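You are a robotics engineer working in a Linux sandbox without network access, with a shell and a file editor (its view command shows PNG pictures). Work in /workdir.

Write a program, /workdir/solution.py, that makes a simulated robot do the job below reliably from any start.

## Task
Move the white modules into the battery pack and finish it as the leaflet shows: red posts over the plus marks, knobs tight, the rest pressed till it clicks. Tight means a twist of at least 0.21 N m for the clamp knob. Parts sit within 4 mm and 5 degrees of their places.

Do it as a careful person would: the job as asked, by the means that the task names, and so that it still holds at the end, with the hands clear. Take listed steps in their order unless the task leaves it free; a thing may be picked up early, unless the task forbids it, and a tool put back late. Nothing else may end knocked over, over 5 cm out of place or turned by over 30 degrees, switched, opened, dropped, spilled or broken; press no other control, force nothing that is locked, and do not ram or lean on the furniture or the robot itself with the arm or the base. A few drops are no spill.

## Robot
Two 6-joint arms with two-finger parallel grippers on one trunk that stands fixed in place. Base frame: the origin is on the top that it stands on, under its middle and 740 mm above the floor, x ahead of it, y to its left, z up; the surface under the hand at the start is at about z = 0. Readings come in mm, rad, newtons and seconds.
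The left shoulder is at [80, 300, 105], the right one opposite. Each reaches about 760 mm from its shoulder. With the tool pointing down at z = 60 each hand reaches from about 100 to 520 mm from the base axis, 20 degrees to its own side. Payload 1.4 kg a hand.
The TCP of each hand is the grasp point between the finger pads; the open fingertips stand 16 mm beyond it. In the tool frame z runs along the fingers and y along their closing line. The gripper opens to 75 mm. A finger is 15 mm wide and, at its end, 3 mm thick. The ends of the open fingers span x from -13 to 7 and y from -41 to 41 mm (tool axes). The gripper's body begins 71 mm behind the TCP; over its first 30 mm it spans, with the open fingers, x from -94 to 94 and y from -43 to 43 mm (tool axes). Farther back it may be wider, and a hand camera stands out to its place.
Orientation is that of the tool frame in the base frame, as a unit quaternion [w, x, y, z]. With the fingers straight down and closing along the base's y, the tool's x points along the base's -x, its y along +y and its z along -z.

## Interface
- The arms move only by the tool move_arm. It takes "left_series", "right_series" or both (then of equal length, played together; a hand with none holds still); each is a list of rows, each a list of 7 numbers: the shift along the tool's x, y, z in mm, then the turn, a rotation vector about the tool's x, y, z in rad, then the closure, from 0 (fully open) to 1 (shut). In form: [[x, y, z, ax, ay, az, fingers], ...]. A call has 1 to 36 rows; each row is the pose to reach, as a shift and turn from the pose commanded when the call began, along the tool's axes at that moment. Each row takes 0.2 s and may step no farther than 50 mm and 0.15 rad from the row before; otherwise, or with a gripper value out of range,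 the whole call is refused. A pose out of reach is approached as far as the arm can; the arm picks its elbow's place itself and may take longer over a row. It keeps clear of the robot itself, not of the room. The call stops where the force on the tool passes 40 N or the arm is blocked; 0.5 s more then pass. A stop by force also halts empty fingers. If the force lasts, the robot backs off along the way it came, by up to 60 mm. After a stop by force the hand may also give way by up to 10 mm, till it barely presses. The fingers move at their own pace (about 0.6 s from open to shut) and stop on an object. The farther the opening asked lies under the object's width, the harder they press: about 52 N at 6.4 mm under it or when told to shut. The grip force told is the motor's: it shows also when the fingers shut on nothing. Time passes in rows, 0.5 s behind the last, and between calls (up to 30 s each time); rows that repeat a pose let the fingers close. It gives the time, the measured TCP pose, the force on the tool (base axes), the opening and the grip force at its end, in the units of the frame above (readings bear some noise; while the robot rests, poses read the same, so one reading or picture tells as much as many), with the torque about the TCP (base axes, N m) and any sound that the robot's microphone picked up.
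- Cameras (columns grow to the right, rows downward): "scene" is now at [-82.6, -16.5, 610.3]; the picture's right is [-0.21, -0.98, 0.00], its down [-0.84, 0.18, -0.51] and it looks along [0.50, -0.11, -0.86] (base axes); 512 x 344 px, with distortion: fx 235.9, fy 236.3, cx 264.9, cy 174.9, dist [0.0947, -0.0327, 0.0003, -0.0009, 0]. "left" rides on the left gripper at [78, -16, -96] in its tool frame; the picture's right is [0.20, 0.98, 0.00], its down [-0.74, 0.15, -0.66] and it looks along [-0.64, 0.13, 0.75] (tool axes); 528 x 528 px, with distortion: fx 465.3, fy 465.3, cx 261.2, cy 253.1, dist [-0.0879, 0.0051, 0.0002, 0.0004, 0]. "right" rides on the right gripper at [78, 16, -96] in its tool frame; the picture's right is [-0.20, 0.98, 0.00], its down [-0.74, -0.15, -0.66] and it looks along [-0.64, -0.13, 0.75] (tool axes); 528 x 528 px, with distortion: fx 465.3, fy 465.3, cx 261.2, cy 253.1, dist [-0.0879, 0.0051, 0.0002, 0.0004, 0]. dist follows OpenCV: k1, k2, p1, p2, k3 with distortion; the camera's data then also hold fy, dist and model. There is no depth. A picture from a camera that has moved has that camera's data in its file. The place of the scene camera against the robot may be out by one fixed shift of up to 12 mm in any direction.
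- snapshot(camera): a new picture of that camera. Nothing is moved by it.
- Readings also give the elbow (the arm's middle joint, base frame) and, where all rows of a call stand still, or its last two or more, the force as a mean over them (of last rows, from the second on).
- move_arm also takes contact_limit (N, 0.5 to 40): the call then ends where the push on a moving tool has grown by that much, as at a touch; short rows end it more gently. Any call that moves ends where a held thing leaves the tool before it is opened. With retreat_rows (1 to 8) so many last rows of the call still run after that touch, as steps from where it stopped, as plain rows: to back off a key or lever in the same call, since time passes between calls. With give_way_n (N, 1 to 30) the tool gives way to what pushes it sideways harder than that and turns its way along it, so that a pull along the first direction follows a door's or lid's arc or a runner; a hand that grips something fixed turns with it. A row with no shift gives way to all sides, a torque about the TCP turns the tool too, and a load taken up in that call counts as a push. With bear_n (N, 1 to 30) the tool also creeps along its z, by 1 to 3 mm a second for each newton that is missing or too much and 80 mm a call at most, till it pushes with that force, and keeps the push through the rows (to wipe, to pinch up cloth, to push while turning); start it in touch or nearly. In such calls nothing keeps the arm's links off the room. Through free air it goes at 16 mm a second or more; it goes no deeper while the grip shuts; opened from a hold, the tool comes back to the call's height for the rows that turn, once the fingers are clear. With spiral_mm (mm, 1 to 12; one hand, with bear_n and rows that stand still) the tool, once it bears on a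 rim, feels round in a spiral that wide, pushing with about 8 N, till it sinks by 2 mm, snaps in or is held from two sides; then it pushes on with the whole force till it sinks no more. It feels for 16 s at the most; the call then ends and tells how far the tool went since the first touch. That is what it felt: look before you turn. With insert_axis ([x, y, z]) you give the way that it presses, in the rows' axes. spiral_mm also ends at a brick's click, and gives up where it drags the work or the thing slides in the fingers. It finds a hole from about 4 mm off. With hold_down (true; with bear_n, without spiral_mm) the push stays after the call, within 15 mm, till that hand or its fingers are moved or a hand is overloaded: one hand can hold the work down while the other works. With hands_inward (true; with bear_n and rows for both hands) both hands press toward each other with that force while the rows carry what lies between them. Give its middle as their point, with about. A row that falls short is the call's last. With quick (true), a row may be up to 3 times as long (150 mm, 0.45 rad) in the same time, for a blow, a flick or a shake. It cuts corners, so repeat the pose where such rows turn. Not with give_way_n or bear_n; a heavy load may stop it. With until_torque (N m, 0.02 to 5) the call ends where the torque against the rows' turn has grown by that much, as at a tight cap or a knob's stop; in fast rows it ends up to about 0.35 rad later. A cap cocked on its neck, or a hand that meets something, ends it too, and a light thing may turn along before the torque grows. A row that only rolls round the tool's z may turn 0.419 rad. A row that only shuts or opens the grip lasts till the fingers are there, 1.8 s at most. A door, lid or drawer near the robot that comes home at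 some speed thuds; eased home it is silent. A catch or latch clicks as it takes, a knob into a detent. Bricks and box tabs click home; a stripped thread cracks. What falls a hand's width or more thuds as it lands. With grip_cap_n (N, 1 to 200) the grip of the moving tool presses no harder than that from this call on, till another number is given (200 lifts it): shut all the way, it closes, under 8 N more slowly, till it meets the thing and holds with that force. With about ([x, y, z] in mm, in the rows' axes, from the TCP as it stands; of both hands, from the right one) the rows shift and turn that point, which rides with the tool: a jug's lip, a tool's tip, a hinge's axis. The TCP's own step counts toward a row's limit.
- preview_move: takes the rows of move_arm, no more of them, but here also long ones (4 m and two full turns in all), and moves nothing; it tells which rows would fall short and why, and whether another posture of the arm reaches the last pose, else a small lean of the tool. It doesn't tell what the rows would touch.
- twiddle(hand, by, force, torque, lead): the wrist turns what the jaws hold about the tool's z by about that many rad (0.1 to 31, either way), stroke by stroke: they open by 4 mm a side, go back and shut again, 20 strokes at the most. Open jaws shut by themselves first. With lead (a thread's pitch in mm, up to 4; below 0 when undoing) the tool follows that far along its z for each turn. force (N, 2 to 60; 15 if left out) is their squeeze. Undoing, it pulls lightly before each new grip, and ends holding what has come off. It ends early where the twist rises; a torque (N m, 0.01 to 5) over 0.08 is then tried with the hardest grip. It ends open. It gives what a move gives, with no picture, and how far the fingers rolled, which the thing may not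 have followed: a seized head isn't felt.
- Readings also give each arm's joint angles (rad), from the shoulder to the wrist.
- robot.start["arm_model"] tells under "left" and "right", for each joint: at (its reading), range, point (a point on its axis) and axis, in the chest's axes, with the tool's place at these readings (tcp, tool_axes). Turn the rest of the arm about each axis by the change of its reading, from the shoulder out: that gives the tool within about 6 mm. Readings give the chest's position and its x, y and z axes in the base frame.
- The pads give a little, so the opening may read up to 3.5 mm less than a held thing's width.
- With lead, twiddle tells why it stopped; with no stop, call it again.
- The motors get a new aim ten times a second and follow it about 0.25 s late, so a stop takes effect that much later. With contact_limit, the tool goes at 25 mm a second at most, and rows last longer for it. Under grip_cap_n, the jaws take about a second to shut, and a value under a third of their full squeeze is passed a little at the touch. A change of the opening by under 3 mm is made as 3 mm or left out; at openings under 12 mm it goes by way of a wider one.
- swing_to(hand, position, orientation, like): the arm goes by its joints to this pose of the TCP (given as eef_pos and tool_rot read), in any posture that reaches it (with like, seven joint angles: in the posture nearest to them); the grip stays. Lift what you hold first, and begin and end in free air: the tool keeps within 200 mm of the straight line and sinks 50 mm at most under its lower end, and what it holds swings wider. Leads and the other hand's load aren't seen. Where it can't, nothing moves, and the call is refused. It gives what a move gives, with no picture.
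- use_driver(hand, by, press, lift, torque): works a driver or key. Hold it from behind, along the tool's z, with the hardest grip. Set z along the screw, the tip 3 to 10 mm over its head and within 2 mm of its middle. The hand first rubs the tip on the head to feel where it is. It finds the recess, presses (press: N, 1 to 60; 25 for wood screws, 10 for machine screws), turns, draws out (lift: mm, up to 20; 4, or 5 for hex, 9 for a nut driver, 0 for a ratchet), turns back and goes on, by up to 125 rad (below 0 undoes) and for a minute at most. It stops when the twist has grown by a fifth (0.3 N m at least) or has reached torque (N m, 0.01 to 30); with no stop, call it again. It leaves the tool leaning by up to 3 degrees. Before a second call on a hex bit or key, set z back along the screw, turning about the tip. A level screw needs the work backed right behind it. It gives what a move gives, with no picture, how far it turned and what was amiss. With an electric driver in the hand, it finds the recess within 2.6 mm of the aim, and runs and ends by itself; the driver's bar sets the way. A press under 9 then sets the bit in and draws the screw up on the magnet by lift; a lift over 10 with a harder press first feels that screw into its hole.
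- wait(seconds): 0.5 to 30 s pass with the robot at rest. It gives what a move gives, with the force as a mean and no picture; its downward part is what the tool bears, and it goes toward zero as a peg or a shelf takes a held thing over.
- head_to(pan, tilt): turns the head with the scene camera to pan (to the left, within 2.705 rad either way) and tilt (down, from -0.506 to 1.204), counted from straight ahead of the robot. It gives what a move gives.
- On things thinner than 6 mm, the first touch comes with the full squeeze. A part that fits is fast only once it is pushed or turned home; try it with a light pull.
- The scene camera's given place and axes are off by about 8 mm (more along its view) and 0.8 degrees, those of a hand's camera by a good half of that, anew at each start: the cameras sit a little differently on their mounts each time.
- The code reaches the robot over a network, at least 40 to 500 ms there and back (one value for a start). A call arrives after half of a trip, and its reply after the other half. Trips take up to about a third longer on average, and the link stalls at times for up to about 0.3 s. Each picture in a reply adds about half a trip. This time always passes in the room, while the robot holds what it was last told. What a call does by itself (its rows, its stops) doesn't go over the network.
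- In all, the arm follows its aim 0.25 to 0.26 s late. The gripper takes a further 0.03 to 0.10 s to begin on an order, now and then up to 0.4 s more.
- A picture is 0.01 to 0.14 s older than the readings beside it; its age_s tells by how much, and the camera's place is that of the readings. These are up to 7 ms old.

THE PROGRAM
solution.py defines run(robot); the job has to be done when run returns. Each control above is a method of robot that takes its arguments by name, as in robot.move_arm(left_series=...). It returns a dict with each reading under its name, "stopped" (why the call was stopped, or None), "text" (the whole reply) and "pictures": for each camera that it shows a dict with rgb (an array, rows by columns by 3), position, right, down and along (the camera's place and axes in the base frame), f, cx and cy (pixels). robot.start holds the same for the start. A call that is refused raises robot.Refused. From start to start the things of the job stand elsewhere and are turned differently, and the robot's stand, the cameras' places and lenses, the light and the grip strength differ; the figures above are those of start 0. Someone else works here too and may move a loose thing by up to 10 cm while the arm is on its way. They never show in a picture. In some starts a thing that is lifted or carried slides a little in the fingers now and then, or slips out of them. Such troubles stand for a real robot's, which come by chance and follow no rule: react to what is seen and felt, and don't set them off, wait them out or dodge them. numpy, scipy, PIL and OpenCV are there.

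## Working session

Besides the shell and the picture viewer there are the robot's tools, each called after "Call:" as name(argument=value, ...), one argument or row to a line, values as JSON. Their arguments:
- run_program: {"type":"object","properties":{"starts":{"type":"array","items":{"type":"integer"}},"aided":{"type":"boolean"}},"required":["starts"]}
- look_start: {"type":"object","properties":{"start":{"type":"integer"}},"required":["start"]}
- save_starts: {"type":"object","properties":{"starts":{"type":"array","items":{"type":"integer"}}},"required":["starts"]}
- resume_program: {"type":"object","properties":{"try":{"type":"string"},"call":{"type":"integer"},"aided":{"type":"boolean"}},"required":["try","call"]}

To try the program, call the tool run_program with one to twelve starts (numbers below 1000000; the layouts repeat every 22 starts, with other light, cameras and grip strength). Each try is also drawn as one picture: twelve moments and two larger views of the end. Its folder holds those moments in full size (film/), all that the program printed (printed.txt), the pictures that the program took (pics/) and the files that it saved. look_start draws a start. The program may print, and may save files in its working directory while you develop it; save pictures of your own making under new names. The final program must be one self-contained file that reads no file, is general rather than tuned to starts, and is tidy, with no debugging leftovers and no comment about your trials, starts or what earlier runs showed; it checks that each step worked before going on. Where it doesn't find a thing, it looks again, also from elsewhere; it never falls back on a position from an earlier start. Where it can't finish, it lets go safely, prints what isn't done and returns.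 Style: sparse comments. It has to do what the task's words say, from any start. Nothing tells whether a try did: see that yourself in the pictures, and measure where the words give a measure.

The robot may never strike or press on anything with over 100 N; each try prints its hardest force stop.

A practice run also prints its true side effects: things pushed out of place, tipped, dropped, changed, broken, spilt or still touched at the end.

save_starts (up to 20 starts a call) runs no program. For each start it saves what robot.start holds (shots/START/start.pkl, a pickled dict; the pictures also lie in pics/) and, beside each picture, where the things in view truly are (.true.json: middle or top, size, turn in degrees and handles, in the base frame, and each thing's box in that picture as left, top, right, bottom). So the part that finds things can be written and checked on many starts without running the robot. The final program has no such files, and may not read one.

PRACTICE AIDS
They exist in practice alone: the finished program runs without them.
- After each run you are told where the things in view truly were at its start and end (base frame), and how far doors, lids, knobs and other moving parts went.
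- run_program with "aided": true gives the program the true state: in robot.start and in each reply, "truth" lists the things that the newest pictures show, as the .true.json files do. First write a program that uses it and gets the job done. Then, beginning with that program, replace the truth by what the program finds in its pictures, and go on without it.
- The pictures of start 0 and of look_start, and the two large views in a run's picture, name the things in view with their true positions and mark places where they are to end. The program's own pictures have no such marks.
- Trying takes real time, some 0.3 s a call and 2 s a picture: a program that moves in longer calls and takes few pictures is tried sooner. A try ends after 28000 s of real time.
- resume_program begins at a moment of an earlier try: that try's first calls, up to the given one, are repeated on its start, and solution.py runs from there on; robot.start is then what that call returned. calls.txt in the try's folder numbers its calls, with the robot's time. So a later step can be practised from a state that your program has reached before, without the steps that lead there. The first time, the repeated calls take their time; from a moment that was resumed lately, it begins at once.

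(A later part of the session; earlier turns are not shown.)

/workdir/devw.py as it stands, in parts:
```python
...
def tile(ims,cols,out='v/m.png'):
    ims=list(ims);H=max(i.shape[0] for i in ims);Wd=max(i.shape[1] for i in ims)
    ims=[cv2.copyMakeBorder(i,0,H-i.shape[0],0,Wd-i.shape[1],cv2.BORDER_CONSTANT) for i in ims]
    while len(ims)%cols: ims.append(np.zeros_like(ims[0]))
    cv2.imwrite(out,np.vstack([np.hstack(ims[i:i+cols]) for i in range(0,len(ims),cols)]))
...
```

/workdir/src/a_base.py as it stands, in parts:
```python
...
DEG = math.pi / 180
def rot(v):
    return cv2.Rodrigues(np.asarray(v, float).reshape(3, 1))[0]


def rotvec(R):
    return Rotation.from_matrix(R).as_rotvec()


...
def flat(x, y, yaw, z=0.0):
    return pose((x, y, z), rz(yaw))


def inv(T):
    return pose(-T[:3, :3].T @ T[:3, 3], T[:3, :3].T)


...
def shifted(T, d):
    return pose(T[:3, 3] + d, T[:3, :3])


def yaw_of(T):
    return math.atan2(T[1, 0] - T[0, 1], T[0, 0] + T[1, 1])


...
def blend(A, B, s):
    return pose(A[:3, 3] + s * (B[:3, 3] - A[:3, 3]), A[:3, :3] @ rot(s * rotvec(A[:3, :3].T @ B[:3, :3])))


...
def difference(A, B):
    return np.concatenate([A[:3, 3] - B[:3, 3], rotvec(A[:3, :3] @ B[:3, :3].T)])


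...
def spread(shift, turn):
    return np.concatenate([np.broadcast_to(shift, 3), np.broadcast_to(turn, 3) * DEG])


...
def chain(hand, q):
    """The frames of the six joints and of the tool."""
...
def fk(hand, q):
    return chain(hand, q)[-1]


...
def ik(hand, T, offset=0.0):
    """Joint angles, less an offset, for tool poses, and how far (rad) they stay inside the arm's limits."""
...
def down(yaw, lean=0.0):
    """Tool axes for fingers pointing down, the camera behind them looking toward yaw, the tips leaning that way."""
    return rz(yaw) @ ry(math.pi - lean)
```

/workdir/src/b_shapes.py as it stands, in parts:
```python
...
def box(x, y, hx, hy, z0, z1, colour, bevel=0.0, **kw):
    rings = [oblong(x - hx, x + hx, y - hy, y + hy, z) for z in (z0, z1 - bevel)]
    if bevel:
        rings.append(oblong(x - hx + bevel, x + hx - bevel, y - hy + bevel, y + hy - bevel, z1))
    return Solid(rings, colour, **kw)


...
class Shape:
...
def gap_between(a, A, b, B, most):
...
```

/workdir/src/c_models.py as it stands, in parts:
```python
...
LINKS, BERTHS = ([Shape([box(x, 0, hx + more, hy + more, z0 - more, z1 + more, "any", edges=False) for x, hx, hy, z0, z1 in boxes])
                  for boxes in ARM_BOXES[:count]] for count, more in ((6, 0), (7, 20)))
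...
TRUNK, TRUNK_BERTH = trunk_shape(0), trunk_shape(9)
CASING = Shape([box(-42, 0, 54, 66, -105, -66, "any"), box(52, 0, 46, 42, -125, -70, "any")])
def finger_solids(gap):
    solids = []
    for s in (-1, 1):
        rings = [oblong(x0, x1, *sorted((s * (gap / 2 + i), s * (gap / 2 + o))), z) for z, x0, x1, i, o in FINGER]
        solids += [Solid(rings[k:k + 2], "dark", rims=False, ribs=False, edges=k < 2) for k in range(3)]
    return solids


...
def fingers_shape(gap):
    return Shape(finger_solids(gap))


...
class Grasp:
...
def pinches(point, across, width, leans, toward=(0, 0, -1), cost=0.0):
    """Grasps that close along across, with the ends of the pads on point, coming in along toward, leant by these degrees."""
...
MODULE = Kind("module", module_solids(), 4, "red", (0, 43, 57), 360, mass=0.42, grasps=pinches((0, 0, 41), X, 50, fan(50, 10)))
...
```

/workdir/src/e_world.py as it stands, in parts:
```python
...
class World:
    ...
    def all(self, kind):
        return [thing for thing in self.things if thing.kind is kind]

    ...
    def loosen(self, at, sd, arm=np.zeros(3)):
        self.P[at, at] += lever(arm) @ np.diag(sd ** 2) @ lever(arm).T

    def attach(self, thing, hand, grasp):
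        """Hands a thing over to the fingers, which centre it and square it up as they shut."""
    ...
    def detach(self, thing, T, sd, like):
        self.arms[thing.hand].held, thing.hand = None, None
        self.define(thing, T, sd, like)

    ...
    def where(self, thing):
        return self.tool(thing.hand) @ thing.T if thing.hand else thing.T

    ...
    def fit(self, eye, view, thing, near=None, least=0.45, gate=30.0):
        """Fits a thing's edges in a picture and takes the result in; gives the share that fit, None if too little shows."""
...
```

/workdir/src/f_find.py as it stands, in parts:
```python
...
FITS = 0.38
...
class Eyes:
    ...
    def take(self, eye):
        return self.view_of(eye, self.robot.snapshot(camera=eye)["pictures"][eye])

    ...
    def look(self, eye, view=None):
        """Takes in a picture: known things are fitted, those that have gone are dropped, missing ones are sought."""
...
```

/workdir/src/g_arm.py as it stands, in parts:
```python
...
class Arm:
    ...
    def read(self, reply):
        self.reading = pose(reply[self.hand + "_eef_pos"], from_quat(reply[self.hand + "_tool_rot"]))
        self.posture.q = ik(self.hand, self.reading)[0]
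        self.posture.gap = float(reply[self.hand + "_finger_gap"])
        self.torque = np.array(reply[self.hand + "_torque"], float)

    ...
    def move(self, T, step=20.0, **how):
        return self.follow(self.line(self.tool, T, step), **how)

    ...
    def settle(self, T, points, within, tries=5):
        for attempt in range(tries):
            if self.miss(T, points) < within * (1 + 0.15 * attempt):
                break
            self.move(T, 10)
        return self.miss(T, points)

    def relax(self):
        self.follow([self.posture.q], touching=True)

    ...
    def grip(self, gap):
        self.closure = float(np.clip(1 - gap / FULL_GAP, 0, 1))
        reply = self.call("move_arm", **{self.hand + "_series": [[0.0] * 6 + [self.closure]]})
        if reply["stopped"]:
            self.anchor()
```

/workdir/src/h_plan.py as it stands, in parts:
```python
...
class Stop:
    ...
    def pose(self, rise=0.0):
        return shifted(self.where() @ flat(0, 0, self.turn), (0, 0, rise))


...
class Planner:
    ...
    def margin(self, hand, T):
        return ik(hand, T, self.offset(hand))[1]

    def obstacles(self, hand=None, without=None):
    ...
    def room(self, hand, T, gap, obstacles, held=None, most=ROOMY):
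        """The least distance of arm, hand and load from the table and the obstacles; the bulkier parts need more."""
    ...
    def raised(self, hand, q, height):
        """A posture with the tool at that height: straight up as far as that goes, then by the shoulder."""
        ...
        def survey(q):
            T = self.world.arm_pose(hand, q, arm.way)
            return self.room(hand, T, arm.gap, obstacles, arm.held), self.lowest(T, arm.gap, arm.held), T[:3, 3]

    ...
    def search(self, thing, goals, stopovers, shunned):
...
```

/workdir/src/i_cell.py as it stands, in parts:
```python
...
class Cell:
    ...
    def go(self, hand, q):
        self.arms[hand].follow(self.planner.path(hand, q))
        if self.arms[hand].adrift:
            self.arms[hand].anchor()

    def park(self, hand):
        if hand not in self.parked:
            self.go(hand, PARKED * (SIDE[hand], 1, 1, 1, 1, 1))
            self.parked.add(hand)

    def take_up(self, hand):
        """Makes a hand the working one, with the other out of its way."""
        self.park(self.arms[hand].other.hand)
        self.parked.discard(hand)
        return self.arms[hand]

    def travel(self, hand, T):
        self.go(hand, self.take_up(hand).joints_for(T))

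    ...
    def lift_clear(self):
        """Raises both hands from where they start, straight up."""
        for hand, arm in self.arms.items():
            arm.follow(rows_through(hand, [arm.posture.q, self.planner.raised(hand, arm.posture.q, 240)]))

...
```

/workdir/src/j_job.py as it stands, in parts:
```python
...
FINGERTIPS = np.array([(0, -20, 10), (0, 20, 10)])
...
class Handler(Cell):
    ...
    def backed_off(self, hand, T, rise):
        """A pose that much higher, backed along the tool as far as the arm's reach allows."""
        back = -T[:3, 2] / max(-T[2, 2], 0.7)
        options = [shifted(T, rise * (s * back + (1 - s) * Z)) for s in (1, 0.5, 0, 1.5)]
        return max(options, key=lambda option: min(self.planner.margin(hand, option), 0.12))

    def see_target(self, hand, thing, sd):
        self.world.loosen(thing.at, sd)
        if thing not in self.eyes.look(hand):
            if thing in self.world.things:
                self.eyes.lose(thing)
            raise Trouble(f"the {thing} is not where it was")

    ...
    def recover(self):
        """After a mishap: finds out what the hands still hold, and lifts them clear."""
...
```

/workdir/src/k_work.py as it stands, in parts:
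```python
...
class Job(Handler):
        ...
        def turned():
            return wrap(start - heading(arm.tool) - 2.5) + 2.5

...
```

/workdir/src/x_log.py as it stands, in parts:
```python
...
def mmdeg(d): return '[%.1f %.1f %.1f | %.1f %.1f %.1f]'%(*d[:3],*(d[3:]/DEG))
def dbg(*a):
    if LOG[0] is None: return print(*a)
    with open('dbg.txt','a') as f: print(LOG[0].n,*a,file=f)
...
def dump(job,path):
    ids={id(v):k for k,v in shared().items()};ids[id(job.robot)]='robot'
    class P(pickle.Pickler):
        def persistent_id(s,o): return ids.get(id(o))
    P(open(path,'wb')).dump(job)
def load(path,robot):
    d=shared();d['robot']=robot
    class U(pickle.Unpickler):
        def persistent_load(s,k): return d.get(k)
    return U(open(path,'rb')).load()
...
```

```bash
cd /workdir && cat > exp2.py <<'E'
rng=np.random.default_rng(2)
job.lift_clear();job.park('right');job.park('left')
hand='left';arm=job.arms[hand]
job.go(hand,np.array([-0.6,0.1,1.3,1.3,0,0.]))
C=arm.command;out=[]
def row(T,c):
    D=inv(C)@T;return [*D[:3,3].tolist(),*rotvec(D[:3,:3]).tolist(),c]
def gap(q):
    fr=chain(hand,q)
    return min(gap_between(s,F,o,G,80) for s,F in list(zip(LINKS,fr))[3:]+[(CASING,fr[-1]),(fingers_shape(50),fr[-1])] for o,G in ((TRUNK,np.eye(4)),(LINKS[0],fr[0])))
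n=0;q0=ik(hand,C)[0]
while n<700:
    centre=np.array([60,300,0.]) if n%2 else np.zeros(3)
    a=rng.uniform(-2.0,1.6) if n%2 else rng.uniform(-0.6,1.9)
    d=np.array([math.cos(a),math.sin(a),0]);z=rng.uniform(18,70)
    p=centre+d*130+(0,0,z)
    b=math.atan2(p[1]-300,p[0]-60)
    R=rot(np.append(rng.normal(size=2)*0.35,0))@down(b+rng.uniform(-1.9,1.9))
    rs=np.arange(260,20,-4.)
    Ts=np.array([pose(centre+d*r+(0,0,z),R) for r in rs]);qs,ms=ik(hand,Ts)
    if ms[0]<0.1: continue
    k=next((k for k in range(0,len(rs),2) if ms[k]<0.06 or gap(qs[k])<28),None)
    if not k or ms[k]<0.1 or gap(qs[k])>=28: continue
    last=k
    while last<min(k+27,len(rs)-1) and ms[last+1]>0.05: last+=1
    if last-k<8: continue
    up=job.planner.raised(hand,qs[0],200)
    path=[q0+s*(up-q0) for s in (0.25,0.5,0.75,1)]+[(up+qs[0])/2,qs[0],qs[k//2]]+list(qs[k:last+1])
    c=float(rng.choice([0,0.35,0.7]))
    try: r=robot.robot.preview_move(left_series=[row(fk(hand,x),c) for x in path])
    except robot.Refused as e: print(e);continue
    out.append((np.array(path),c,r['text']));n+=1
pickle.dump(out,open('probe.pkl','wb'))
E
echo '{"exp":"exp2.py"}' > cfg.json
```

```text
(no output)
```

Call:
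run_program(
  starts=[39],
)

```text
start 39: the program ran to its end; ended at 231 s after 705 calls; force stops 0; side effects: none; picture: runs/027_start39/film.png
truly, at the start (base frame, mm): pack chassis middle [310.0, 48.0, 42.0], turned -92.0 degrees; pack module middle [274.0, 302.0, 36.0], turned 87.0 degrees; pack module middle [301.0, 390.0, 36.0], turned -80.0 degrees; pack module middle [472.0, 293.0, 36.0], turned -100.0 degrees; pack module middle [514.0, 414.0, 36.0], turned -3.0 degrees; cooling spacer middle [481.0, -185.0, 47.0], turned -89.0 degrees; cooling spacer middle [482.0, -229.0, 47.0], turned -89.0 degrees; cooling spacer middle [482.0, -273.0, 47.0], turned -89.0 degrees; cooling spacer middle [483.0, -317.0, 47.0], turned -89.0 degrees; cooling spacer middle [483.0, -361.0, 47.0], turned -89.0 degrees; clamp frame middle [507.0, 34.0, 18.0], turned -94.0 degrees; clamp knob middle [275.0, -199.0, 15.0], turned -110.0 degrees; clamp knob middle [159.0, -442.0, 15.0], turned 91.0 degrees; busbar link middle [137.0, -49.0, 9.0], turned -60.0 degrees; busbar link middle [92.0, -154.0, 9.0], turned 55.0 degrees; busbar link middle [603.0, -277.0, 9.0], turned -21.0 degrees
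truly, at the end (base frame, mm): pack chassis middle [310.0, 48.0, 42.0], turned -92.0 degrees; pack module middle [274.0, 302.0, 36.0], turned 87.0 degrees; pack module middle [301.0, 390.0, 36.0], turned -80.0 degrees; pack module middle [472.0, 293.0, 36.0], turned -100.0 degrees; pack module middle [514.0, 414.0, 36.0], turned -3.0 degrees; cooling spacer middle [481.0, -185.0, 47.0], turned -89.0 degrees; cooling spacer middle [482.0, -229.0, 47.0], turned -89.0 degrees; cooling spacer middle [482.0, -273.0, 47.0], turned -89.0 degrees; cooling spacer middle [483.0, -317.0, 47.0], turned -89.0 degrees; cooling spacer middle [483.0, -361.0, 47.0], turned -89.0 degrees; clamp frame middle [507.0, 34.0, 18.0], turned -94.0 degrees; clamp knob middle [275.0, -199.0, 15.0], turned -110.0 degrees; clamp knob middle [159.0, -442.0, 15.0], turned 91.0 degrees; busbar link middle [137.0, -49.0, 9.0], turned -60.0 degrees; busbar link middle [92.0, -154.0, 9.0], turned 55.0 degrees; busbar link middle [603.0, -277.0, 9.0], turned -21.0 degrees
5 calls 243s {'move_arm': 7}
```

```bash
cd /workdir && mv runs/027_start39 runs/x027_start39; export OMP_NUM_THREADS=1 OPENBLAS_NUM_THREADS=1; cat > t33.py <<'E'
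import pickle,re,collections
exec(open('devw.py').read())
o=pickle.load(open('runs/x027_start39/probe.pkl','rb'))
c=collections.Counter(re.sub(r'(N, )+N','N',re.sub(r'-?[\d.]+','N',t))[:110] for p,_,t in o)
for k,v in c.most_common(6): print(v,k)
B=[];OK=[]
for p,cl,t in o:
    m=re.search(r'fall short: row ([\d, ]+) \(row (\d+): (.*?); short by ([\d.]+) mm',t)
    if not m: OK.append((p[-1],cl));continue
    rows=[int(v) for v in m.group(1).split(',')]
    if rows[0]>8 and 'body' in m.group(3): B.append((p[rows[0]-2],p[rows[0]-1],cl,float(m.group(4)),int(m.group(2))-rows[0],len(rows)))
print(len(B),len(OK),collections.Counter((b[3],b[4]) for b in B).most_common(12))
for p,_,t in o[:4]: print(len(p),t[:330])
pickle.dump((B,OK),open('bound.pkl','wb'))
E
python t33.py
```

```text
648 left hand would fall short: row N (row N: the arm would meet the robot's body; short by N mm and N rad; no cle
33 every row is in reach
14 left hand would fall short: row N (row N: joint N at its end (N is at the shoulder); short by N mm and N rad; 
5 left hand would fall short: row N (row N: the arm would meet the robot's body; short by N mm and N rad; anothe
650 33 [((6.0, 0), 174), ((5.0, 0), 171), ((4.0, 0), 166), ((3.0, 0), 79), ((7.0, 0), 55), ((8.0, 0), 5)]
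35 left hand would fall short: row 24, 25, 26, 27, 28, 29, 30, 31, 32, 33, 34, 35 (row 24: the arm would meet the robot's body; short by 5.0 mm and 0.0 rad; no clear posture reaches the last pose from here)
35 left hand would fall short: row 26, 27, 28, 29, 30, 31, 32, 33, 34, 35 (row 26: the arm would meet the robot's body; short by 5.0 mm and 0.0 rad; no clear posture reaches the last pose from here)
35 left hand would fall short: row 20, 21, 22, 23, 24, 25, 26, 27, 28, 29, 30, 31, 32, 33, 34, 35 (row 20: the arm would meet the robot's body; short by 5.0 mm and 0.0 rad; no clear posture reaches the last pose from here; it does with the tool turned by [-0.244, -0.052, -0.105] rad about the base axes)
35 left hand would fall short: row 24, 25, 26, 27, 28, 29, 30, 31, 32, 33, 34, 35 (row 24: the arm would meet the robot's body; short by 6.0 mm and 0.0 rad; no clear posture reaches the last pose from here; it does with the tool turned by [0.227, 0.122, -0.017] rad about the base axes)
```

```bash
cd /workdir && export OMP_NUM_THREADS=1 OPENBLAS_NUM_THREADS=1; cat > t34.py <<'E'
exec(open('devw.py').read())
B,OK=pickle.load(open('bound.pkl','rb'));hand='left'
data=[]
for a,b,cl,short,_,_ in B:
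    A,Bp=fk(hand,a),fk(hand,b);T=blend(Bp,A,short/4.0);data.append((chain(hand,ik(hand,T)[0]),75*(1-cl)))
pickle.dump(data,open('bound2.pkl','wb'))
body=Shape([box(0,0,94,43,-101,-71,'any')]);back=Shape([box(-44,0,40,40,-166,-101,'any')]);cam=Shape([box(78,-16,21,21,-117,-90,'any')])
col=Shape([turned(60,300,((36,0),(36,140)),'any')])
others={'disc':Shape([TRUNK.solids[0]]),'mast':Shape([TRUNK.solids[1]]),'block':Shape([TRUNK.solids[2]]),'plate':Shape([TRUNK.solids[5]]),'col':col}
res={}
for fr,gap in data:
    T=fr[-1];fs=finger_solids(gap)
    mine={'tip':(Shape([fs[0],fs[3]]),T),'mid':(Shape([fs[1],fs[4]]),T),'root':(Shape([fs[2],fs[5]]),T),'body':(body,T),'back':(back,T),'cam':(cam,T),'wrist':(LINKS[4],fr[4]),'w1':(LINKS[3],fr[3])}
    G={(a,b):gap_between(s,F,o,np.eye(4) if b!='l1' else fr[1],60) for a,(s,F) in mine.items() for b,o in {**others,'l1':LINKS[1]}.items()}
    k=min(G,key=G.get);res.setdefault(k,[]).append(G[k])
for k,v in sorted(res.items(),key=lambda kv:kv[0][::-1]): print(k,len(v),np.percentile(v,[0,10,50,90,100]).round())
E
python t34.py
```

```text
('body', 'block') 13 [-2.  3. 18. 23. 28.]
('cam', 'block') 2 [11. 11. 12. 12. 12.]
('mid', 'block') 14 [ 5. 12. 19. 29. 32.]
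('root', 'block') 5 [ 4.  5.  7. 15. 19.]
('tip', 'block') 59 [-5.  5. 13. 22. 30.]
('body', 'col') 1 [-31. -31. -31. -31. -31.]
('cam', 'col') 1 [17. 17. 17. 17. 17.]
('body', 'disc') 1 [28. 28. 28. 28. 28.]
('mid', 'disc') 1 [27. 27. 27. 27. 27.]
('root', 'disc') 1 [-3. -3. -3. -3. -3.]
('tip', 'disc') 48 [-6. -1. 14. 24. 32.]
('back', 'l1') 6 [-13. -10.  -3.  10.  12.]
('body', 'l1') 200 [-32. -25.  -6.  12.  26.]
('cam', 'l1') 32 [-8. -4.  9. 13. 18.]
('mid', 'l1') 29 [-2.  2. 11. 17. 22.]
('root', 'l1') 27 [ 1.  4. 11. 26. 37.]
('tip', 'l1') 7 [ 2.  5. 12. 24. 28.]
('back', 'mast') 5 [-1.  2.  8. 17. 21.]
('body', 'mast') 87 [-24. -20.  -4.  13.  31.]
('cam', 'mast') 19 [-17.  -7.   7.  15.  16.]
('mid', 'mast') 3 [15. 16. 21. 22. 22.]
('root', 'mast') 60 [ 2.  5. 10. 21. 31.]
('tip', 'mast') 1 [13. 13. 13. 13. 13.]
('w1', 'mast') 7 [-5.  1.  7. 24. 26.]
('wrist', 'mast') 3 [-0.  0.  3.  8.  9.]
('root', 'plate') 1 [19. 19. 19. 19. 19.]
('tip', 'plate') 17 [-2.  2. 17. 22. 25.]
```

```bash
cd /workdir && export OMP_NUM_THREADS=1 OPENBLAS_NUM_THREADS=1; cat > t35.py <<'E'
exec(open('devw.py').read())
from scipy.optimize import least_squares
data=pickle.load(open('bound2.pkl','rb'))
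FR=np.array([d[0] for d in data]);GAP=np.array([d[1] for d in data])
foot=np.linalg.norm(FR[:,-1,:2,3]-(60,300),axis=1)<np.linalg.norm(FR[:,-1,:2,3],axis=1)
print(foot.sum(),(~foot).sum())
T=FR[:,-1]
r=np.where(foot,np.linalg.norm(T[:,:2,3]-(60,300),axis=1),np.linalg.norm(T[:,:2,3],axis=1))
for name,m in (('foot',foot),('trunk',~foot)):
    print(name,np.percentile(r[m],[0,5,25,50,75,95,100]).round())
def segd(a,b,c,d):
    u,v,w=b-a,d-c,a-c
    A,Bq,C,D,E=(u*u).sum(-1)+1e-9,(u*v).sum(-1),(v*v).sum(-1)+1e-9,(u*w).sum(-1),(v*w).sum(-1)
    s=np.clip((Bq*E-C*D)/(A*C-Bq*Bq+1e-9),0,1);t=np.clip((Bq*s+E)/C,0,1);s=np.clip((Bq*t-D)/A,0,1)
    return np.linalg.norm(w+s[...,None]*u-t[...,None]*v,axis=-1)
def tf(F,p): return np.einsum('nij,nj->ni',F[:,:3,:3],np.broadcast_to(p,(len(F),3)))+F[:,:3,3]
I=np.tile(np.eye(4),(len(FR),1,1))
H0=np.array([[0,3,10,-10,8,-20,8],[-10,8,-20,-40,12,-65,12],[-44,0,-85,-44,0,-150,35],[-44,-30,-85,-44,30,-85,20],[78,-16,-96,50,-10,-96,20],[-80,0,-85,0,0,-85,20]],float)
R0=np.array([[60,300,0,60,300,110,40],[0,0,0,0,0,264,35],[0,0,0,-160,0,560,35],[0,0,-20,0,0,0,60],[60,220,0,60,380,0,20]],float)
def dist(x):
    H=x[:H0.size].reshape(H0.shape);R=x[H0.size:].reshape(R0.shape);out=[]
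    for i,h in enumerate(H):
        row=[]
        for j,q in enumerate(R):
            F=FR[:,1] if j==1 else I;ds=[]
            for s in ((1,-1) if i<2 else (1,)):
                off=np.outer(GAP/2*(i<2),(0,1,0))
                ds.append(segd(tf(T,(h[:3]+off)*(1,s,1)),tf(T,(h[3:6]+off)*(1,s,1)),tf(F,q[:3]),tf(F,q[3:6]))-h[6]-q[6])
            row.append(np.min(ds,0))
        out.append(row)
    return np.array(out)
x0=np.concatenate([H0.ravel(),R0.ravel()])
def res(x,beta):
    D=dist(x).reshape(-1,len(FR));m=D.min(0)
    return np.concatenate([m-beta*np.log(np.exp(-(D-m)/beta).sum(0)),0.06*(x-x0)])
x=x0
for beta in (4,1.5,0.3):
    x=least_squares(res,x,args=(beta,),loss='soft_l1',f_scale=2,max_nfev=30).x
    e=res(x,0.01)[:len(FR)];print(beta,np.percentile(e[foot],[1,10,50,90,99]),np.percentile(e[~foot],[1,10,50,90,99]))
print(x.reshape(-1,7).round());D=dist(x);print(np.bincount(D.reshape(-1,len(FR)).argmin(0),minlength=30).reshape(len(H0),-1))
E
time python t35.py
```

```text
319 331
foot [ 71.  97. 117. 132. 152. 186. 214.]
trunk [ 44.  60.  85. 101. 134. 171. 209.]
4 [-7.55 -2.42  0.6   4.12 10.78] [-9.   -3.79  1.7   6.33 10.95]
1.5 [-7.67 -3.12  0.06  3.21 10.2 ] [-11.11  -4.98   0.32   4.76   8.79]
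0.3 [-7.91 -3.13  0.05  3.07 10.19] [-11.14  -5.29   0.15   4.14   8.18]
[[   4.    7.   15.  -20.    8.  -16.   11.]
 [  34.   34.  -13. -110.   29.  -31.  -12.]
 [ -75.   29.  -84.  -39.  -11. -170.   39.]
 [  -7.  -35.    5.   -2.   56.  -58.   21.]
 [  90.  -20. -107.   65.   -7. -125.   22.]
 [ -79.  -46.  -54.   -4.  -50.  -54.   27.]
 [  60.  297.   -0.   57.  298.  110.   37.]
 [  -8.   -2.   -2.  -38.   25.  259.   44.]
 [  28.   -1.   33. -257.  -12.  538.   19.]
 [ -22.    6.  -18.  -19.    1.   20.   59.]
 [  64.  213.   41.   70.  381.   34.   25.]]
[[  0   0  30  17  26]
 [  1   7  13  15  14]
 [  0   4  28   0   2]
 [  0  58  48  16  27]
 [  0 121  54   2   2]
 [  0  47  97   9  12]]
real	0m44.880s
user	0m44.765s
sys	0m0.076s
```

```bash
cd /workdir && export OMP_NUM_THREADS=1 OPENBLAS_NUM_THREADS=1; cat > t35.py <<'E'
exec(open('devw.py').read())
from scipy.optimize import least_squares
data=pickle.load(open('bound2.pkl','rb'))
FR=np.array([d[0] for d in data]);GAP=np.array([d[1] for d in data])
foot=np.linalg.norm(FR[:,-1,:2,3]-(60,300),axis=1)<np.linalg.norm(FR[:,-1,:2,3],axis=1)
T=FR[:,-1];Q=ik('left',T)[0]
def tf(F,p): return np.einsum('nij,kj->nki',F[:,:3,:3],p)+F[:,None,:3,3]
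def pd(P,a,b):
    u=b-a;s=np.clip(((P-a)*u).sum(-1)/(u*u).sum(-1),0,1);return np.linalg.norm(P-a-s[...,None]*u,axis=-1)
# mirrored spheres that ride with the fingers, then fixed ones
F0=np.array([[0,2,10,8],[-12,6,-15,12],[-30,12,-45,16]],float)
M0=np.array([[-44,30,-80,22],[-75,15,-75,18]],float)
H0=np.array([[-44,0,-95,38],[-44,0,-135,38],[-44,0,-170,38],[78,-16,-96,20],[70,-14,-115,20],[30,-5,-100,20]],float)
R0=np.array([[60,300,0,60,300,100,40],[0,-15,0,0,15,0,38],[0,0,0,0,0,264,30],[0,0,30,-160,0,560,35],[0,0,-40,0,0,0,60],[60,220,-5,60,380,-5,35]],float)
sizes=np.cumsum([F0.size,M0.size,H0.size,R0.size])
def dist(x):
    Fg,M,H,R,off=np.split(x,sizes);Fg,M,H,R=Fg.reshape(-1,4),M.reshape(-1,4),H.reshape(-1,4),R.reshape(-1,7)
    TT=T
    if len(off): TT=T@np.eye(4)
    P=[];rad=[]
    for s in (1,-1):
        P.append(tf(TT,Fg[:,:3]*(1,s,1))+s*GAP[:,None,None]/2*TT[:,None,:3,1]);rad.append(Fg[:,3])
        P.append(tf(TT,M[:,:3]*(1,s,1)));rad.append(M[:,3])
    P.append(tf(TT,H[:,:3]));rad.append(H[:,3]);P=np.concatenate(P,1);rad=np.concatenate(rad)
    out=[]
    for j,q in enumerate(R):
        e=tf(FR[:,1],q[:6].reshape(2,3)) if j in(1,2) else np.broadcast_to(q[:6].reshape(2,3),(len(T),2,3))
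        out.append(pd(P,e[:,:1],e[:,1:])-rad-q[6])
    return np.stack(out,-1)
x0=np.concatenate([F0.ravel(),M0.ravel(),H0.ravel(),R0.ravel()])
for reg in (0.4,0.12):
  def res(x,beta):
    D=dist(x).reshape(len(FR),-1).T;m=D.min(0)
    return np.concatenate([m-beta*np.log(np.exp(-(D-m)/beta).sum(0)),reg*(x-x0)])
  x=x0
  for beta in (3,0.5):
    x=least_squares(res,x,args=(beta,),loss='soft_l1',f_scale=2,max_nfev=25).x
  e=res(x,0.01)[:len(FR)];print(reg,np.percentile(e[foot],[1,10,50,90,99]),np.percentile(e[~foot],[1,10,50,90,99]))
  print(x[:sizes[2]].reshape(-1,4).round().tolist(),x[sizes[2]:].reshape(-1,7).round().tolist());D=dist(x);print(np.bincount(D.reshape(len(FR),-1).argmin(1),minlength=D[0].size).reshape(D[0].shape).T)
E
time python t35.py
```

```text
0.4 [-7.01 -3.3   0.07  3.09  9.64] [-13.16  -5.14   0.07   4.79  11.29]
[[2.0, 5.0, 14.0, 4.0], [12.0, 22.0, 10.0, -3.0], [-26.0, 9.0, -40.0, 16.0], [-9.0, 43.0, -52.0, 26.0], [-70.0, 42.0, -60.0, 28.0], [-44.0, 0.0, -95.0, 38.0], [-45.0, 1.0, -135.0, 36.0], [-52.0, 5.0, -176.0, 43.0], [88.0, -19.0, -109.0, 17.0], [72.0, -14.0, -111.0, 18.0], [29.0, -3.0, -101.0, 19.0]] [[60.0, 300.0, 0.0, 60.0, 300.0, 100.0, 40.0], [-4.0, -3.0, -7.0, -2.0, 5.0, 37.0, 46.0], [2.0, -2.0, 0.0, 1.0, -1.0, 264.0, 31.0], [32.0, -2.0, 33.0, -248.0, -0.0, 557.0, 23.0], [-14.0, -0.0, -39.0, 1.0, 3.0, 29.0, 51.0], [64.0, 213.0, 35.0, 65.0, 377.0, 36.0, 35.0]]
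[[  0   0   0   0   0   0   0   0   0   0   0   0   0   0   0   0]
 [  0   1   0  61   1   0   1   1  52   3   0   1   2 108   9   0]
 [  0   0   0   0   0   0   0   0   0   0   0   0   0   5   0   0]
 [  1   3   0   0  18  11  15   0  48  62   0   0   8  50   5   2]
 [ 12   6   0   1   4  21  29   0  11  20   0   0   0   2   0   0]
 [  5  16   1  13   3   5  14   3   8   6   0   0   0   2   0   0]]
0.12 [-6.96 -3.27 -0.    3.15  9.62] [-10.72  -4.77  -0.07   5.49  11.57]
[[4.0, 10.0, 10.0, 7.0], [-14.0, 3.0, -13.0, 10.0], [-38.0, 11.0, -44.0, 16.0], [-8.0, 44.0, -48.0, 26.0], [-72.0, 45.0, -56.0, 25.0], [-59.0, -8.0, -89.0, 44.0], [-49.0, -3.0, -136.0, 37.0], [-46.0, 12.0, -201.0, 42.0], [90.0, -20.0, -108.0, 15.0], [78.0, -18.0, -116.0, 11.0], [30.0, -0.0, -104.0, 19.0]] [[60.0, 300.0, 0.0, 60.0, 300.0, 100.0, 40.0], [-10.0, -3.0, -5.0, -9.0, 4.0, 37.0, 51.0], [5.0, -6.0, -26.0, -3.0, -1.0, 264.0, 29.0], [30.0, -1.0, 34.0, -261.0, -8.0, 548.0, 25.0], [-19.0, 3.0, -39.0, -17.0, -0.0, 25.0, 63.0], [62.0, 212.0, 38.0, 67.0, 377.0, 36.0, 33.0]]
[[  0   0   0   0   0   0   0   0   0   0   0   0   0   0   0   0]
 [  0   0   0  46   1   0   0   0  38   2   0   1   1 114   2   1]
 [  1   0   0  15   0   1   0   0  12   0   0   1   0   5   0   1]
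 [ 10   0   0   1   9  47   0   1  59  69  14   0   6  49   0   2]
 [ 11   0   0   0   2  29   0   0   5   9   2   0   0   4   0   0]
 [ 20   0   1  14   3  18   2   1  12   6   0   0   0   2   0   0]]
real	0m53.447s
user	0m48.066s
sys	0m2.796s
```

```bash
cd /workdir && export OMP_NUM_THREADS=1 OPENBLAS_NUM_THREADS=1; grep -n "helper" runs/025_start3/dbg.txt | head -12; ls runs/025_start3/pics | grep -c png; grep -n "snapshot" runs/025_start3/calls.txt | sed -n '20,60p' | cut -c1-80 | tr '\n' ';'; ls runs/025_start3/film
```

```text
124:338 helper [-1.4 -0.0 -0.5 | 0.1 -0.2 -0.0]
176
52:52 173.6 s snapshot;54:54 179.8 s snapshot;56:56 182.7 s snapshot;63:63 196.3 s snapshot;65:65 200.9 s snapshot;67:67 203.6 s snapshot;69:69 207.1 s snapshot;73:73 213.9 s snapshot;75:75 221.4 s snapshot;77:77 224.4 s snapshot;88:88 246.2 s snapshot;90:90 251.6 s snapshot;92:92 254.3 s snapshot;94:94 257.9 s snapshot;97:97 262.3 s snapshot;100:100 274.6 s snapshot;102:102 277.4 s snapshot;110:110 305.6 s snapshot;112:112 308.6 s snapshot;114:114 312.2 s snapshot;117:117 316.8 s snapshot;119:119 323.9 s snapshot;121:121 326.8 s snapshot;128:128 340.4 s snapshot;131:131 353.5 s snapshot;133:133 356.2 s snapshot;135:135 359.6 s snapshot;139:139 366.2 s snapshot;142:142 379.0 s snapshot;144:144 382.1 s snapshot;150:150 399.2 s snapshot;152:152 402.2 s snapshot;154:154 405.9 s snapshot;157:157 410.3 s snapshot;159:159 416.7 s snapshot;161:161 419.6 s snapshot;169:169 435.4 s snapshot;172:172 448.1 s snapshot;174:174 451.0 s snapshot;176:176 454.1 s snapshot;180:180 460.6 s snapshot;00_0s.png
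01_49s.png
02_99s.png
03_180s.png
04_286s.png
05_408s.png
06_625s.png
07_823s.png
08_1018s.png
09_1257s.png
10_1468s.png
11_1774s.png
```

View /workdir/runs/025_start3/film.png

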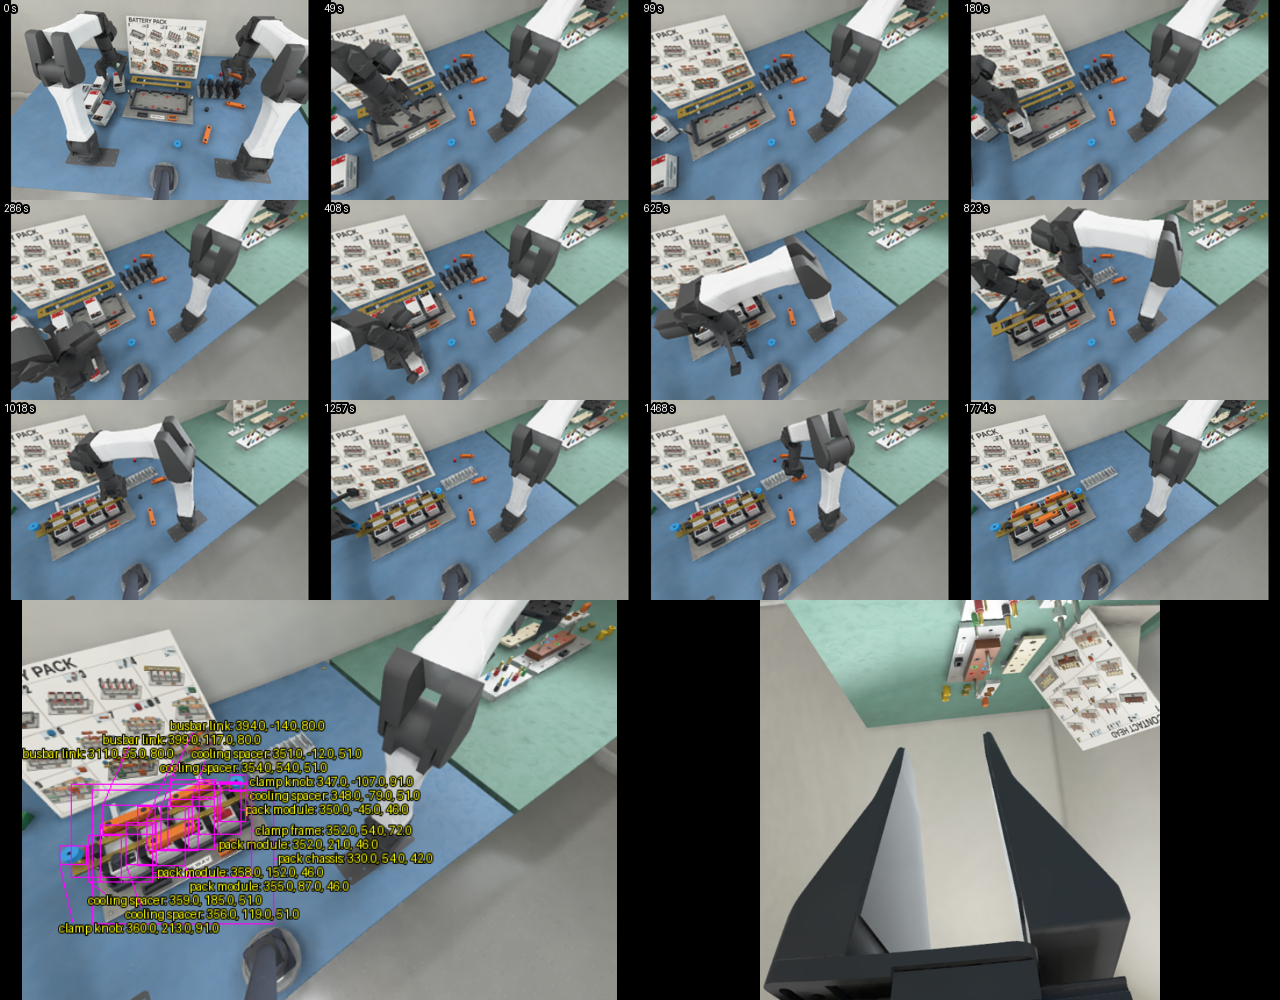

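```bash
cd /workdir && export OMP_NUM_THREADS=1 OPENBLAS_NUM_THREADS=1; grep -n "TRUNK_BERTH\|CASING\|BERTHS" src/*.py | cut -c1-170; cat > exp1.py <<'E'
job.survey() if not job.world.things else None
W=job.world
def trial(x,lean,skew,z=41):
    hand='left'
    opts=[]
    for t in W.all(MODULE):
        for sg in (1,-1):
            for g in pinches((0,sg*x,z),X,50,(lean,-lean)):
                c=pose((0,sg*x,z));g2=Grasp(c@flat(0,0,skew*DEG)@inv(c)@g.T,50)
                T=t.T@g2.T
                if T[:2,2]@(t.T[:2,3]-T[:2,3])<0 and lean and x: continue
                opts.append((min(job.planner.margin(hand,T),0.3)*30+min(job.planner.room(hand,T,75,job.planner.obstacles(without=t)),8),t,g2,g))
    s,t,g2,g=max(opts,key=lambda o:o[0])
    arm=job.take_up(hand);arm.closure=0
    job.travel(hand,job.backed_off(hand,t.T@g2.T,70));job.see_target(hand,t,spread((2,2,0),(0,0,2)))
    arm.move(job.backed_off(hand,t.T@g2.T,40));job.see_target(hand,t,spread((.5,.5,0),(0,0,.5)))
    arm.move(t.T@g2.T,10);arm.settle(t.T@g2.T,FINGERTIPS,1.3,3)
    T0=t.T;arm.grip(0);g0=arm.posture.gap
    job.robot.wait(seconds=1);arm.grip(0)
    W.loosen(t.at,spread((8,8,0),(0,0,12)));v=job.eyes.take(hand);sh=W.fit(hand,v,t,least=FITS)
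    dbg('trial',x,lean,skew,'score %.1f'%s,'gap',g0,arm.posture.gap,'fit',sh,mmdeg(difference(t.T,T0)),'rel',mmdeg(difference(inv(t.T@g.T)@arm.tool,np.eye(4))))
    W.attach(t,hand,g);low=arm.tool;T1=W.where(t)
    arm.move(shifted(low,(0,0,25)),10,touching=True);r0=t.T
    W.loosen(t.at,spread((3,1,3),(2,8,2)),t.T[:3,3]);sh=W.fit(hand,job.eyes.take(hand),t,least=FITS)
    dbg('   lifted',sh,mmdeg(difference(t.T,r0)),arm.posture.gap,'tilt %.1f'%(math.acos(W.where(t)[2,2])/DEG),W.where(t)[:3,3])
    job.robot.wait(seconds=10);r0=t.T
    W.loosen(t.at,spread((3,1,3),(2,8,2)),t.T[:3,3]);sh=W.fit(hand,job.eyes.take(hand),t,least=FITS)
    dbg('   10 s later',sh,mmdeg(difference(t.T,r0)),arm.posture.gap)
    arm.move(low,6,push=2);Wt=W.where(t)
    W.detach(t,flat(*Wt[:2,3],yaw_of(Wt)),spread((3,3,0.1),(0.1,0.1,3)),None);arm.relax();arm.grip(75)
    arm.move(job.backed_off(hand,arm.tool,70),10);job.eyes.look(hand)
for a in [(20,40,0),(40,40,0),(0,40,15),(30,50,-15),(40,50,25)]:
    try: trial(*a)
    except Trouble as e: dbg('T',a,e);job.recover()
E
echo '{"exp":"exp1.py"}' > cfg.json
```

```text
src/c_models.py:9:LINKS, BERTHS = ([Shape([box(x, 0, hx + more, hy + more, z0 - more, z1 + more, "any", edges=False) for x, hx, hy, z0, z1 in boxes])
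src/c_models.py:20:TRUNK, TRUNK_BERTH = trunk_shape(0), trunk_shape(9)
src/c_models.py:21:CASING = Shape([box(-42, 0, 54, 66, -105, -66, "any"), box(52, 0, 46, 42, -125, -70, "any")])
src/f_find.py:141:            for solid in shape.solids if shape in (TRUNK, TRUNK_BERTH) else [shape]:
src/h_plan.py:34:        found = [(t.shape, t.T) for t in self.world.things if not t.hand and t is not without] + [(TRUNK_BERTH, np.eye(4))]
src/h_plan.py:39:                found += [(LINKS[0], frames[0])] + list(zip(BERTHS, frames))[1:]
src/h_plan.py:49:        return [(fingers_shape(round(gap)), T, 0), (CASING, T, 2)] + ([(held.shape, T @ held.T, 0)] if held else [])
src/h_plan.py:149:        lowest = np.minimum((tools[..., 2, :3] @ CASING.hull.T).min(-1) - 3, (tools[..., 2, :3] @ fingers_shape(40).hull.T).min(-1))
src/h_plan.py:212:        screens = [(TRUNK, np.eye(4)), (CASING, self.world.tool(other))] + list(zip(LINKS, chain(other, self.world.arms[other].q)))
src/k_work.py:123:        obstacles = [(shape, at) for shape, at in self.planner.obstacles(hand) if shape in (LEAFLET.shape, TRUNK_BERTH, *BERTHS)]
```

Call:
run_program(
  starts=[39,27],
)

```text
start 39: the program ran to its end; ended at 336 s after 117 calls; force stops 0; side effects: none; picture: runs/028_start39/film.png
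truly, at the start (base frame, mm): pack chassis middle [310.0, 48.0, 42.0], turned -92.0 degrees; pack module middle [274.0, 302.0, 36.0], turned 87.0 degrees; pack module middle [301.0, 390.0, 36.0], turned -80.0 degrees; pack module middle [472.0, 293.0, 36.0], turned -100.0 degrees; pack module middle [514.0, 414.0, 36.0], turned -3.0 degrees; cooling spacer middle [481.0, -185.0, 47.0], turned -89.0 degrees; cooling spacer middle [482.0, -229.0, 47.0], turned -89.0 degrees; cooling spacer middle [482.0, -273.0, 47.0], turned -89.0 degrees; cooling spacer middle [483.0, -317.0, 47.0], turned -89.0 degrees; cooling spacer middle [483.0, -361.0, 47.0], turned -89.0 degrees; clamp frame middle [507.0, 34.0, 18.0], turned -94.0 degrees; clamp knob middle [275.0, -199.0, 15.0], turned -110.0 degrees; clamp knob middle [159.0, -442.0, 15.0], turned 91.0 degrees; busbar link middle [137.0, -49.0, 9.0], turned -60.0 degrees; busbar link middle [92.0, -154.0, 9.0], turned 55.0 degrees; busbar link middle [603.0, -277.0, 9.0], turned -21.0 degrees
truly, at the end (base frame, mm): pack chassis middle [310.0, 48.0, 42.0], turned -92.0 degrees; pack module middle [274.0, 302.0, 36.0], turned 87.0 degrees; pack module middle [305.0, 384.0, 36.0], turned -91.0 degrees; pack module middle [472.0, 293.0, 36.0], turned -100.0 degrees; pack module middle [511.0, 411.0, 36.0], turned -5.0 degrees; cooling spacer middle [481.0, -185.0, 47.0], turned -89.0 degrees; cooling spacer middle [482.0, -229.0, 47.0], turned -89.0 degrees; cooling spacer middle [482.0, -273.0, 47.0], turned -89.0 degrees; cooling spacer middle [483.0, -317.0, 47.0], turned -89.0 degrees; cooling spacer middle [483.0, -361.0, 47.0], turned -89.0 degrees; clamp frame middle [507.0, 34.0, 18.0], turned -94.0 degrees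; clamp knob middle [275.0, -199.0, 15.0], turned -110.0 degrees; busbar link middle [137.0, -49.0, 9.0], turned -60.0 degrees; busbar link middle [92.0, -154.0, 9.0], turned 55.0 degrees; busbar link middle [603.0, -277.0, 9.0], turned -21.0 degrees; terminal cap middle [359.0, -275.0, 11.0], turned -110.0 degrees
117 calls 201s {'move_arm': 114, 'head_to': 7, 'snapshot': 29, 'swing_to': 1, 'wait': 13}

start 27: the program ran to its end; ended at 333 s after 134 calls; force stops 0; side effects: none; picture: runs/028_start27/film.png
truly, at the start (base frame, mm): pack chassis middle [245.0, 0.0, 42.0], turned -79.0 degrees; pack module middle [279.0, 252.0, 36.0], turned -94.0 degrees; pack module middle [267.0, 356.0, 36.0], turned -71.0 degrees; pack module middle [479.0, 304.0, 36.0], turned -102.0 degrees; pack module middle [411.0, 406.0, 36.0], turned 94.0 degrees; cooling spacer middle [457.0, -170.0, 47.0], turned -95.0 degrees; cooling spacer middle [453.0, -214.0, 47.0], turned -95.0 degrees; cooling spacer middle [450.0, -258.0, 47.0], turned -95.0 degrees; cooling spacer middle [446.0, -302.0, 47.0], turned -95.0 degrees; cooling spacer middle [443.0, -346.0, 47.0], turned -95.0 degrees; clamp frame middle [438.0, 63.0, 18.0], turned -93.0 degrees; clamp knob middle [298.0, -434.0, 15.0], turned -175.0 degrees; clamp knob middle [434.0, -434.0, 15.0], turned -9.0 degrees; busbar link middle [329.0, -353.0, 9.0], turned -78.0 degrees; busbar link middle [175.0, -301.0, 9.0], turned -118.0 degrees; terminal cap middle [262.0, -224.0, 11.0], turned -121.0 degrees
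truly, at the end (base frame, mm): pack chassis middle [245.0, 0.0, 42.0], turned -79.0 degrees; pack module middle [284.0, 269.0, 36.0], turned -63.0 degrees; pack module middle [267.0, 356.0, 36.0], turned -71.0 degrees; pack module middle [475.0, 304.0, 36.0], turned -101.0 degrees; pack module middle [417.0, 399.0, 36.0], turned 81.0 degrees; cooling spacer middle [457.0, -170.0, 47.0], turned -95.0 degrees; cooling spacer middle [453.0, -214.0, 47.0], turned -95.0 degrees; cooling spacer middle [450.0, -258.0, 47.0], turned -95.0 degrees; cooling spacer middle [446.0, -302.0, 47.0], turned -95.0 degrees; cooling spacer middle [443.0, -346.0, 47.0], turned -95.0 degrees; clamp frame middle [438.0, 63.0, 18.0], turned -93.0 degrees; clamp knob middle [298.0, -434.0, 15.0], turned -175.0 degrees; clamp knob middle [434.0, -434.0, 15.0], turned -9.0 degrees; busbar link middle [329.0, -353.0, 9.0], turned -78.0 degrees; busbar link middle [155.0, -397.0, 9.0], turned -18.0 degrees; busbar link middle [175.0, -301.0, 9.0], turned -118.0 degrees
134 calls 213s {'move_arm': 104, 'head_to': 7, 'snapshot': 31, 'wait': 35}
```

```bash
cd /workdir && grep -hv search runs/028_start39/dbg.txt runs/028_start27/dbg.txt | cut -c1-260
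```

```text
57 KEYS {'left hand out of reach, approached as far as the arm can': "row 11 (row 11: the arm would meet the robot's body; short by 8.0 mm and 0.017 rad)"}
60 KEYS {'left hand out of reach, approached as far as the arm can': "row 1 (row 1: the arm would meet the robot's body; short by 10.0 mm and 0.017 rad)"}
62 T (20, 40, 0) the left arm is held up
75 trial 40 40 0 score 2.0 gap 49.9 49.9 fit 0.5976409691827524 [-0.9 -0.9 -0.0 | 0.0 -0.0 -1.1] rel [0.6 -0.4 1.0 | -1.1 0.1 -0.5]
77    lifted 0.659463406880871 [-0.2 -1.1 0.2 | 1.2 -0.0 0.3] 49.9 tilt 0.7 [508.1 411.8  22.5]
79    10 s later 0.6601980625296479 [0.1 0.0 -0.0 | 0.0 0.1 -0.0] 49.9
89 T (0, 40, 15) the left arm is held up
100 trial 30 50 -15 score 2.0 gap 50.6 50.5 fit 0.5176225117064458 [3.3 -4.7 0.0 | 0.0 0.0 -11.1] rel [3.5 0.2 -2.1 | 2.7 0.3 2.2]
102    lifted 0.5887594859794324 [3.6 0.8 -0.2 | -1.3 3.0 -1.2] 50.4 tilt 4.4 [295.4 377.9  13.3]
104    10 s later 0.5952497114599261 [0.2 0.3 -0.1 | -0.2 0.2 0.0] 50.4
108 KEYS {'left hand out of reach, approached as far as the arm can': "row 10 (row 10: the arm would meet the robot's body; short by 12.0 mm and 0.0 rad)"}
110 T (30, 50, -15) the left arm is held up
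111 KEYS {'left hand out of reach, approached as far as the arm can': "row 1 (row 1: the arm would meet the robot's body; short by 10.0 mm and 0.035 rad)"}
116 T (40, 50, 25) the left arm is held up
49 trial 20 40 0 score 5.8 gap 49.9 49.9 fit 0.5516437694380046 [0.6 -0.9 0.0 | -0.0 -0.0 -0.2] rel [0.3 0.1 -0.6 | -0.2 -0.2 -0.1]
51    lifted 0.527365723361568 [-0.1 -0.2 -0.0 | 0.2 -0.1 0.1] 49.9 tilt 1.9 [473.3 305.2  14.1]
53    10 s later 0.5259700439976408 [0.0 -0.1 -0.0 | 0.1 0.0 -0.0] 49.9
70 trial 40 40 0 score -5.6 gap 49.9 49.9 fit 0.5063468169962612 [-0.4 0.0 0.0 | -0.0 0.0 0.7] rel [-0.6 0.3 0.5 | 0.1 -0.1 0.7]
72    lifted 0.4138172880375337 [0.3 -0.4 0.3 | 0.2 0.1 -0.8] 49.9 tilt 2.3 [469.9 305.5  14. ]
74    10 s later 0.41713397404149605 [0.0 -0.1 -0.1 | 0.1 -0.0 -0.1] 49.9
88 trial 0 40 15 score 8.7 gap 51.9 51.9 fit 0.6025366391321121 [-0.4 0.3 0.0 | 0.1 -0.0 8.8] rel [1.0 -1.0 1.4 | -3.9 -0.0 -5.0]
90    lifted 0.5800525911937202 [-0.1 0.5 -0.1 | 3.7 -0.1 5.1] 51.9 tilt 0.9 [273.8 255.9  20.1]
92    10 s later 0.5828096894736373 [-0.0 -0.1 -0.0 | 0.1 0.0 -0.1] 51.9
107 trial 30 50 -15 score 2.2 gap 51.1 51.1 fit 0.6025683831864108 [3.6 -6.3 0.0 | -0.0 0.0 -9.4] rel [2.8 1.0 -2.7 | 4.1 0.2 3.6]
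109    lifted 0.6391149748130935 [4.4 1.3 0.4 | -2.0 4.8 -1.3] 50.7 tilt 6.5 [403.7 399.2  10.8]
111    10 s later 0.6517701812895568 [0.1 0.2 -0.0 | -0.2 0.2 -0.1] 50.7
125 trial 40 50 25 score 10.1 gap 53.0 53.0 fit 0.5799386916228554 [4.5 10.3 0.0 | -0.0 -0.0 14.9] rel [4.8 -0.6 -4.2 | -7.5 -0.1 -6.4]
127    lifted 0.5383943187559638 [15.6 -4.8 -1.3 | 3.7 14.8 -0.9] 51.5 tilt 15.3 [267.5 263.7  12.5]
129    10 s later 0.5495429889331072 [1.0 -0.0 -0.4 | -0.2 0.8 -0.3] 51.5
```

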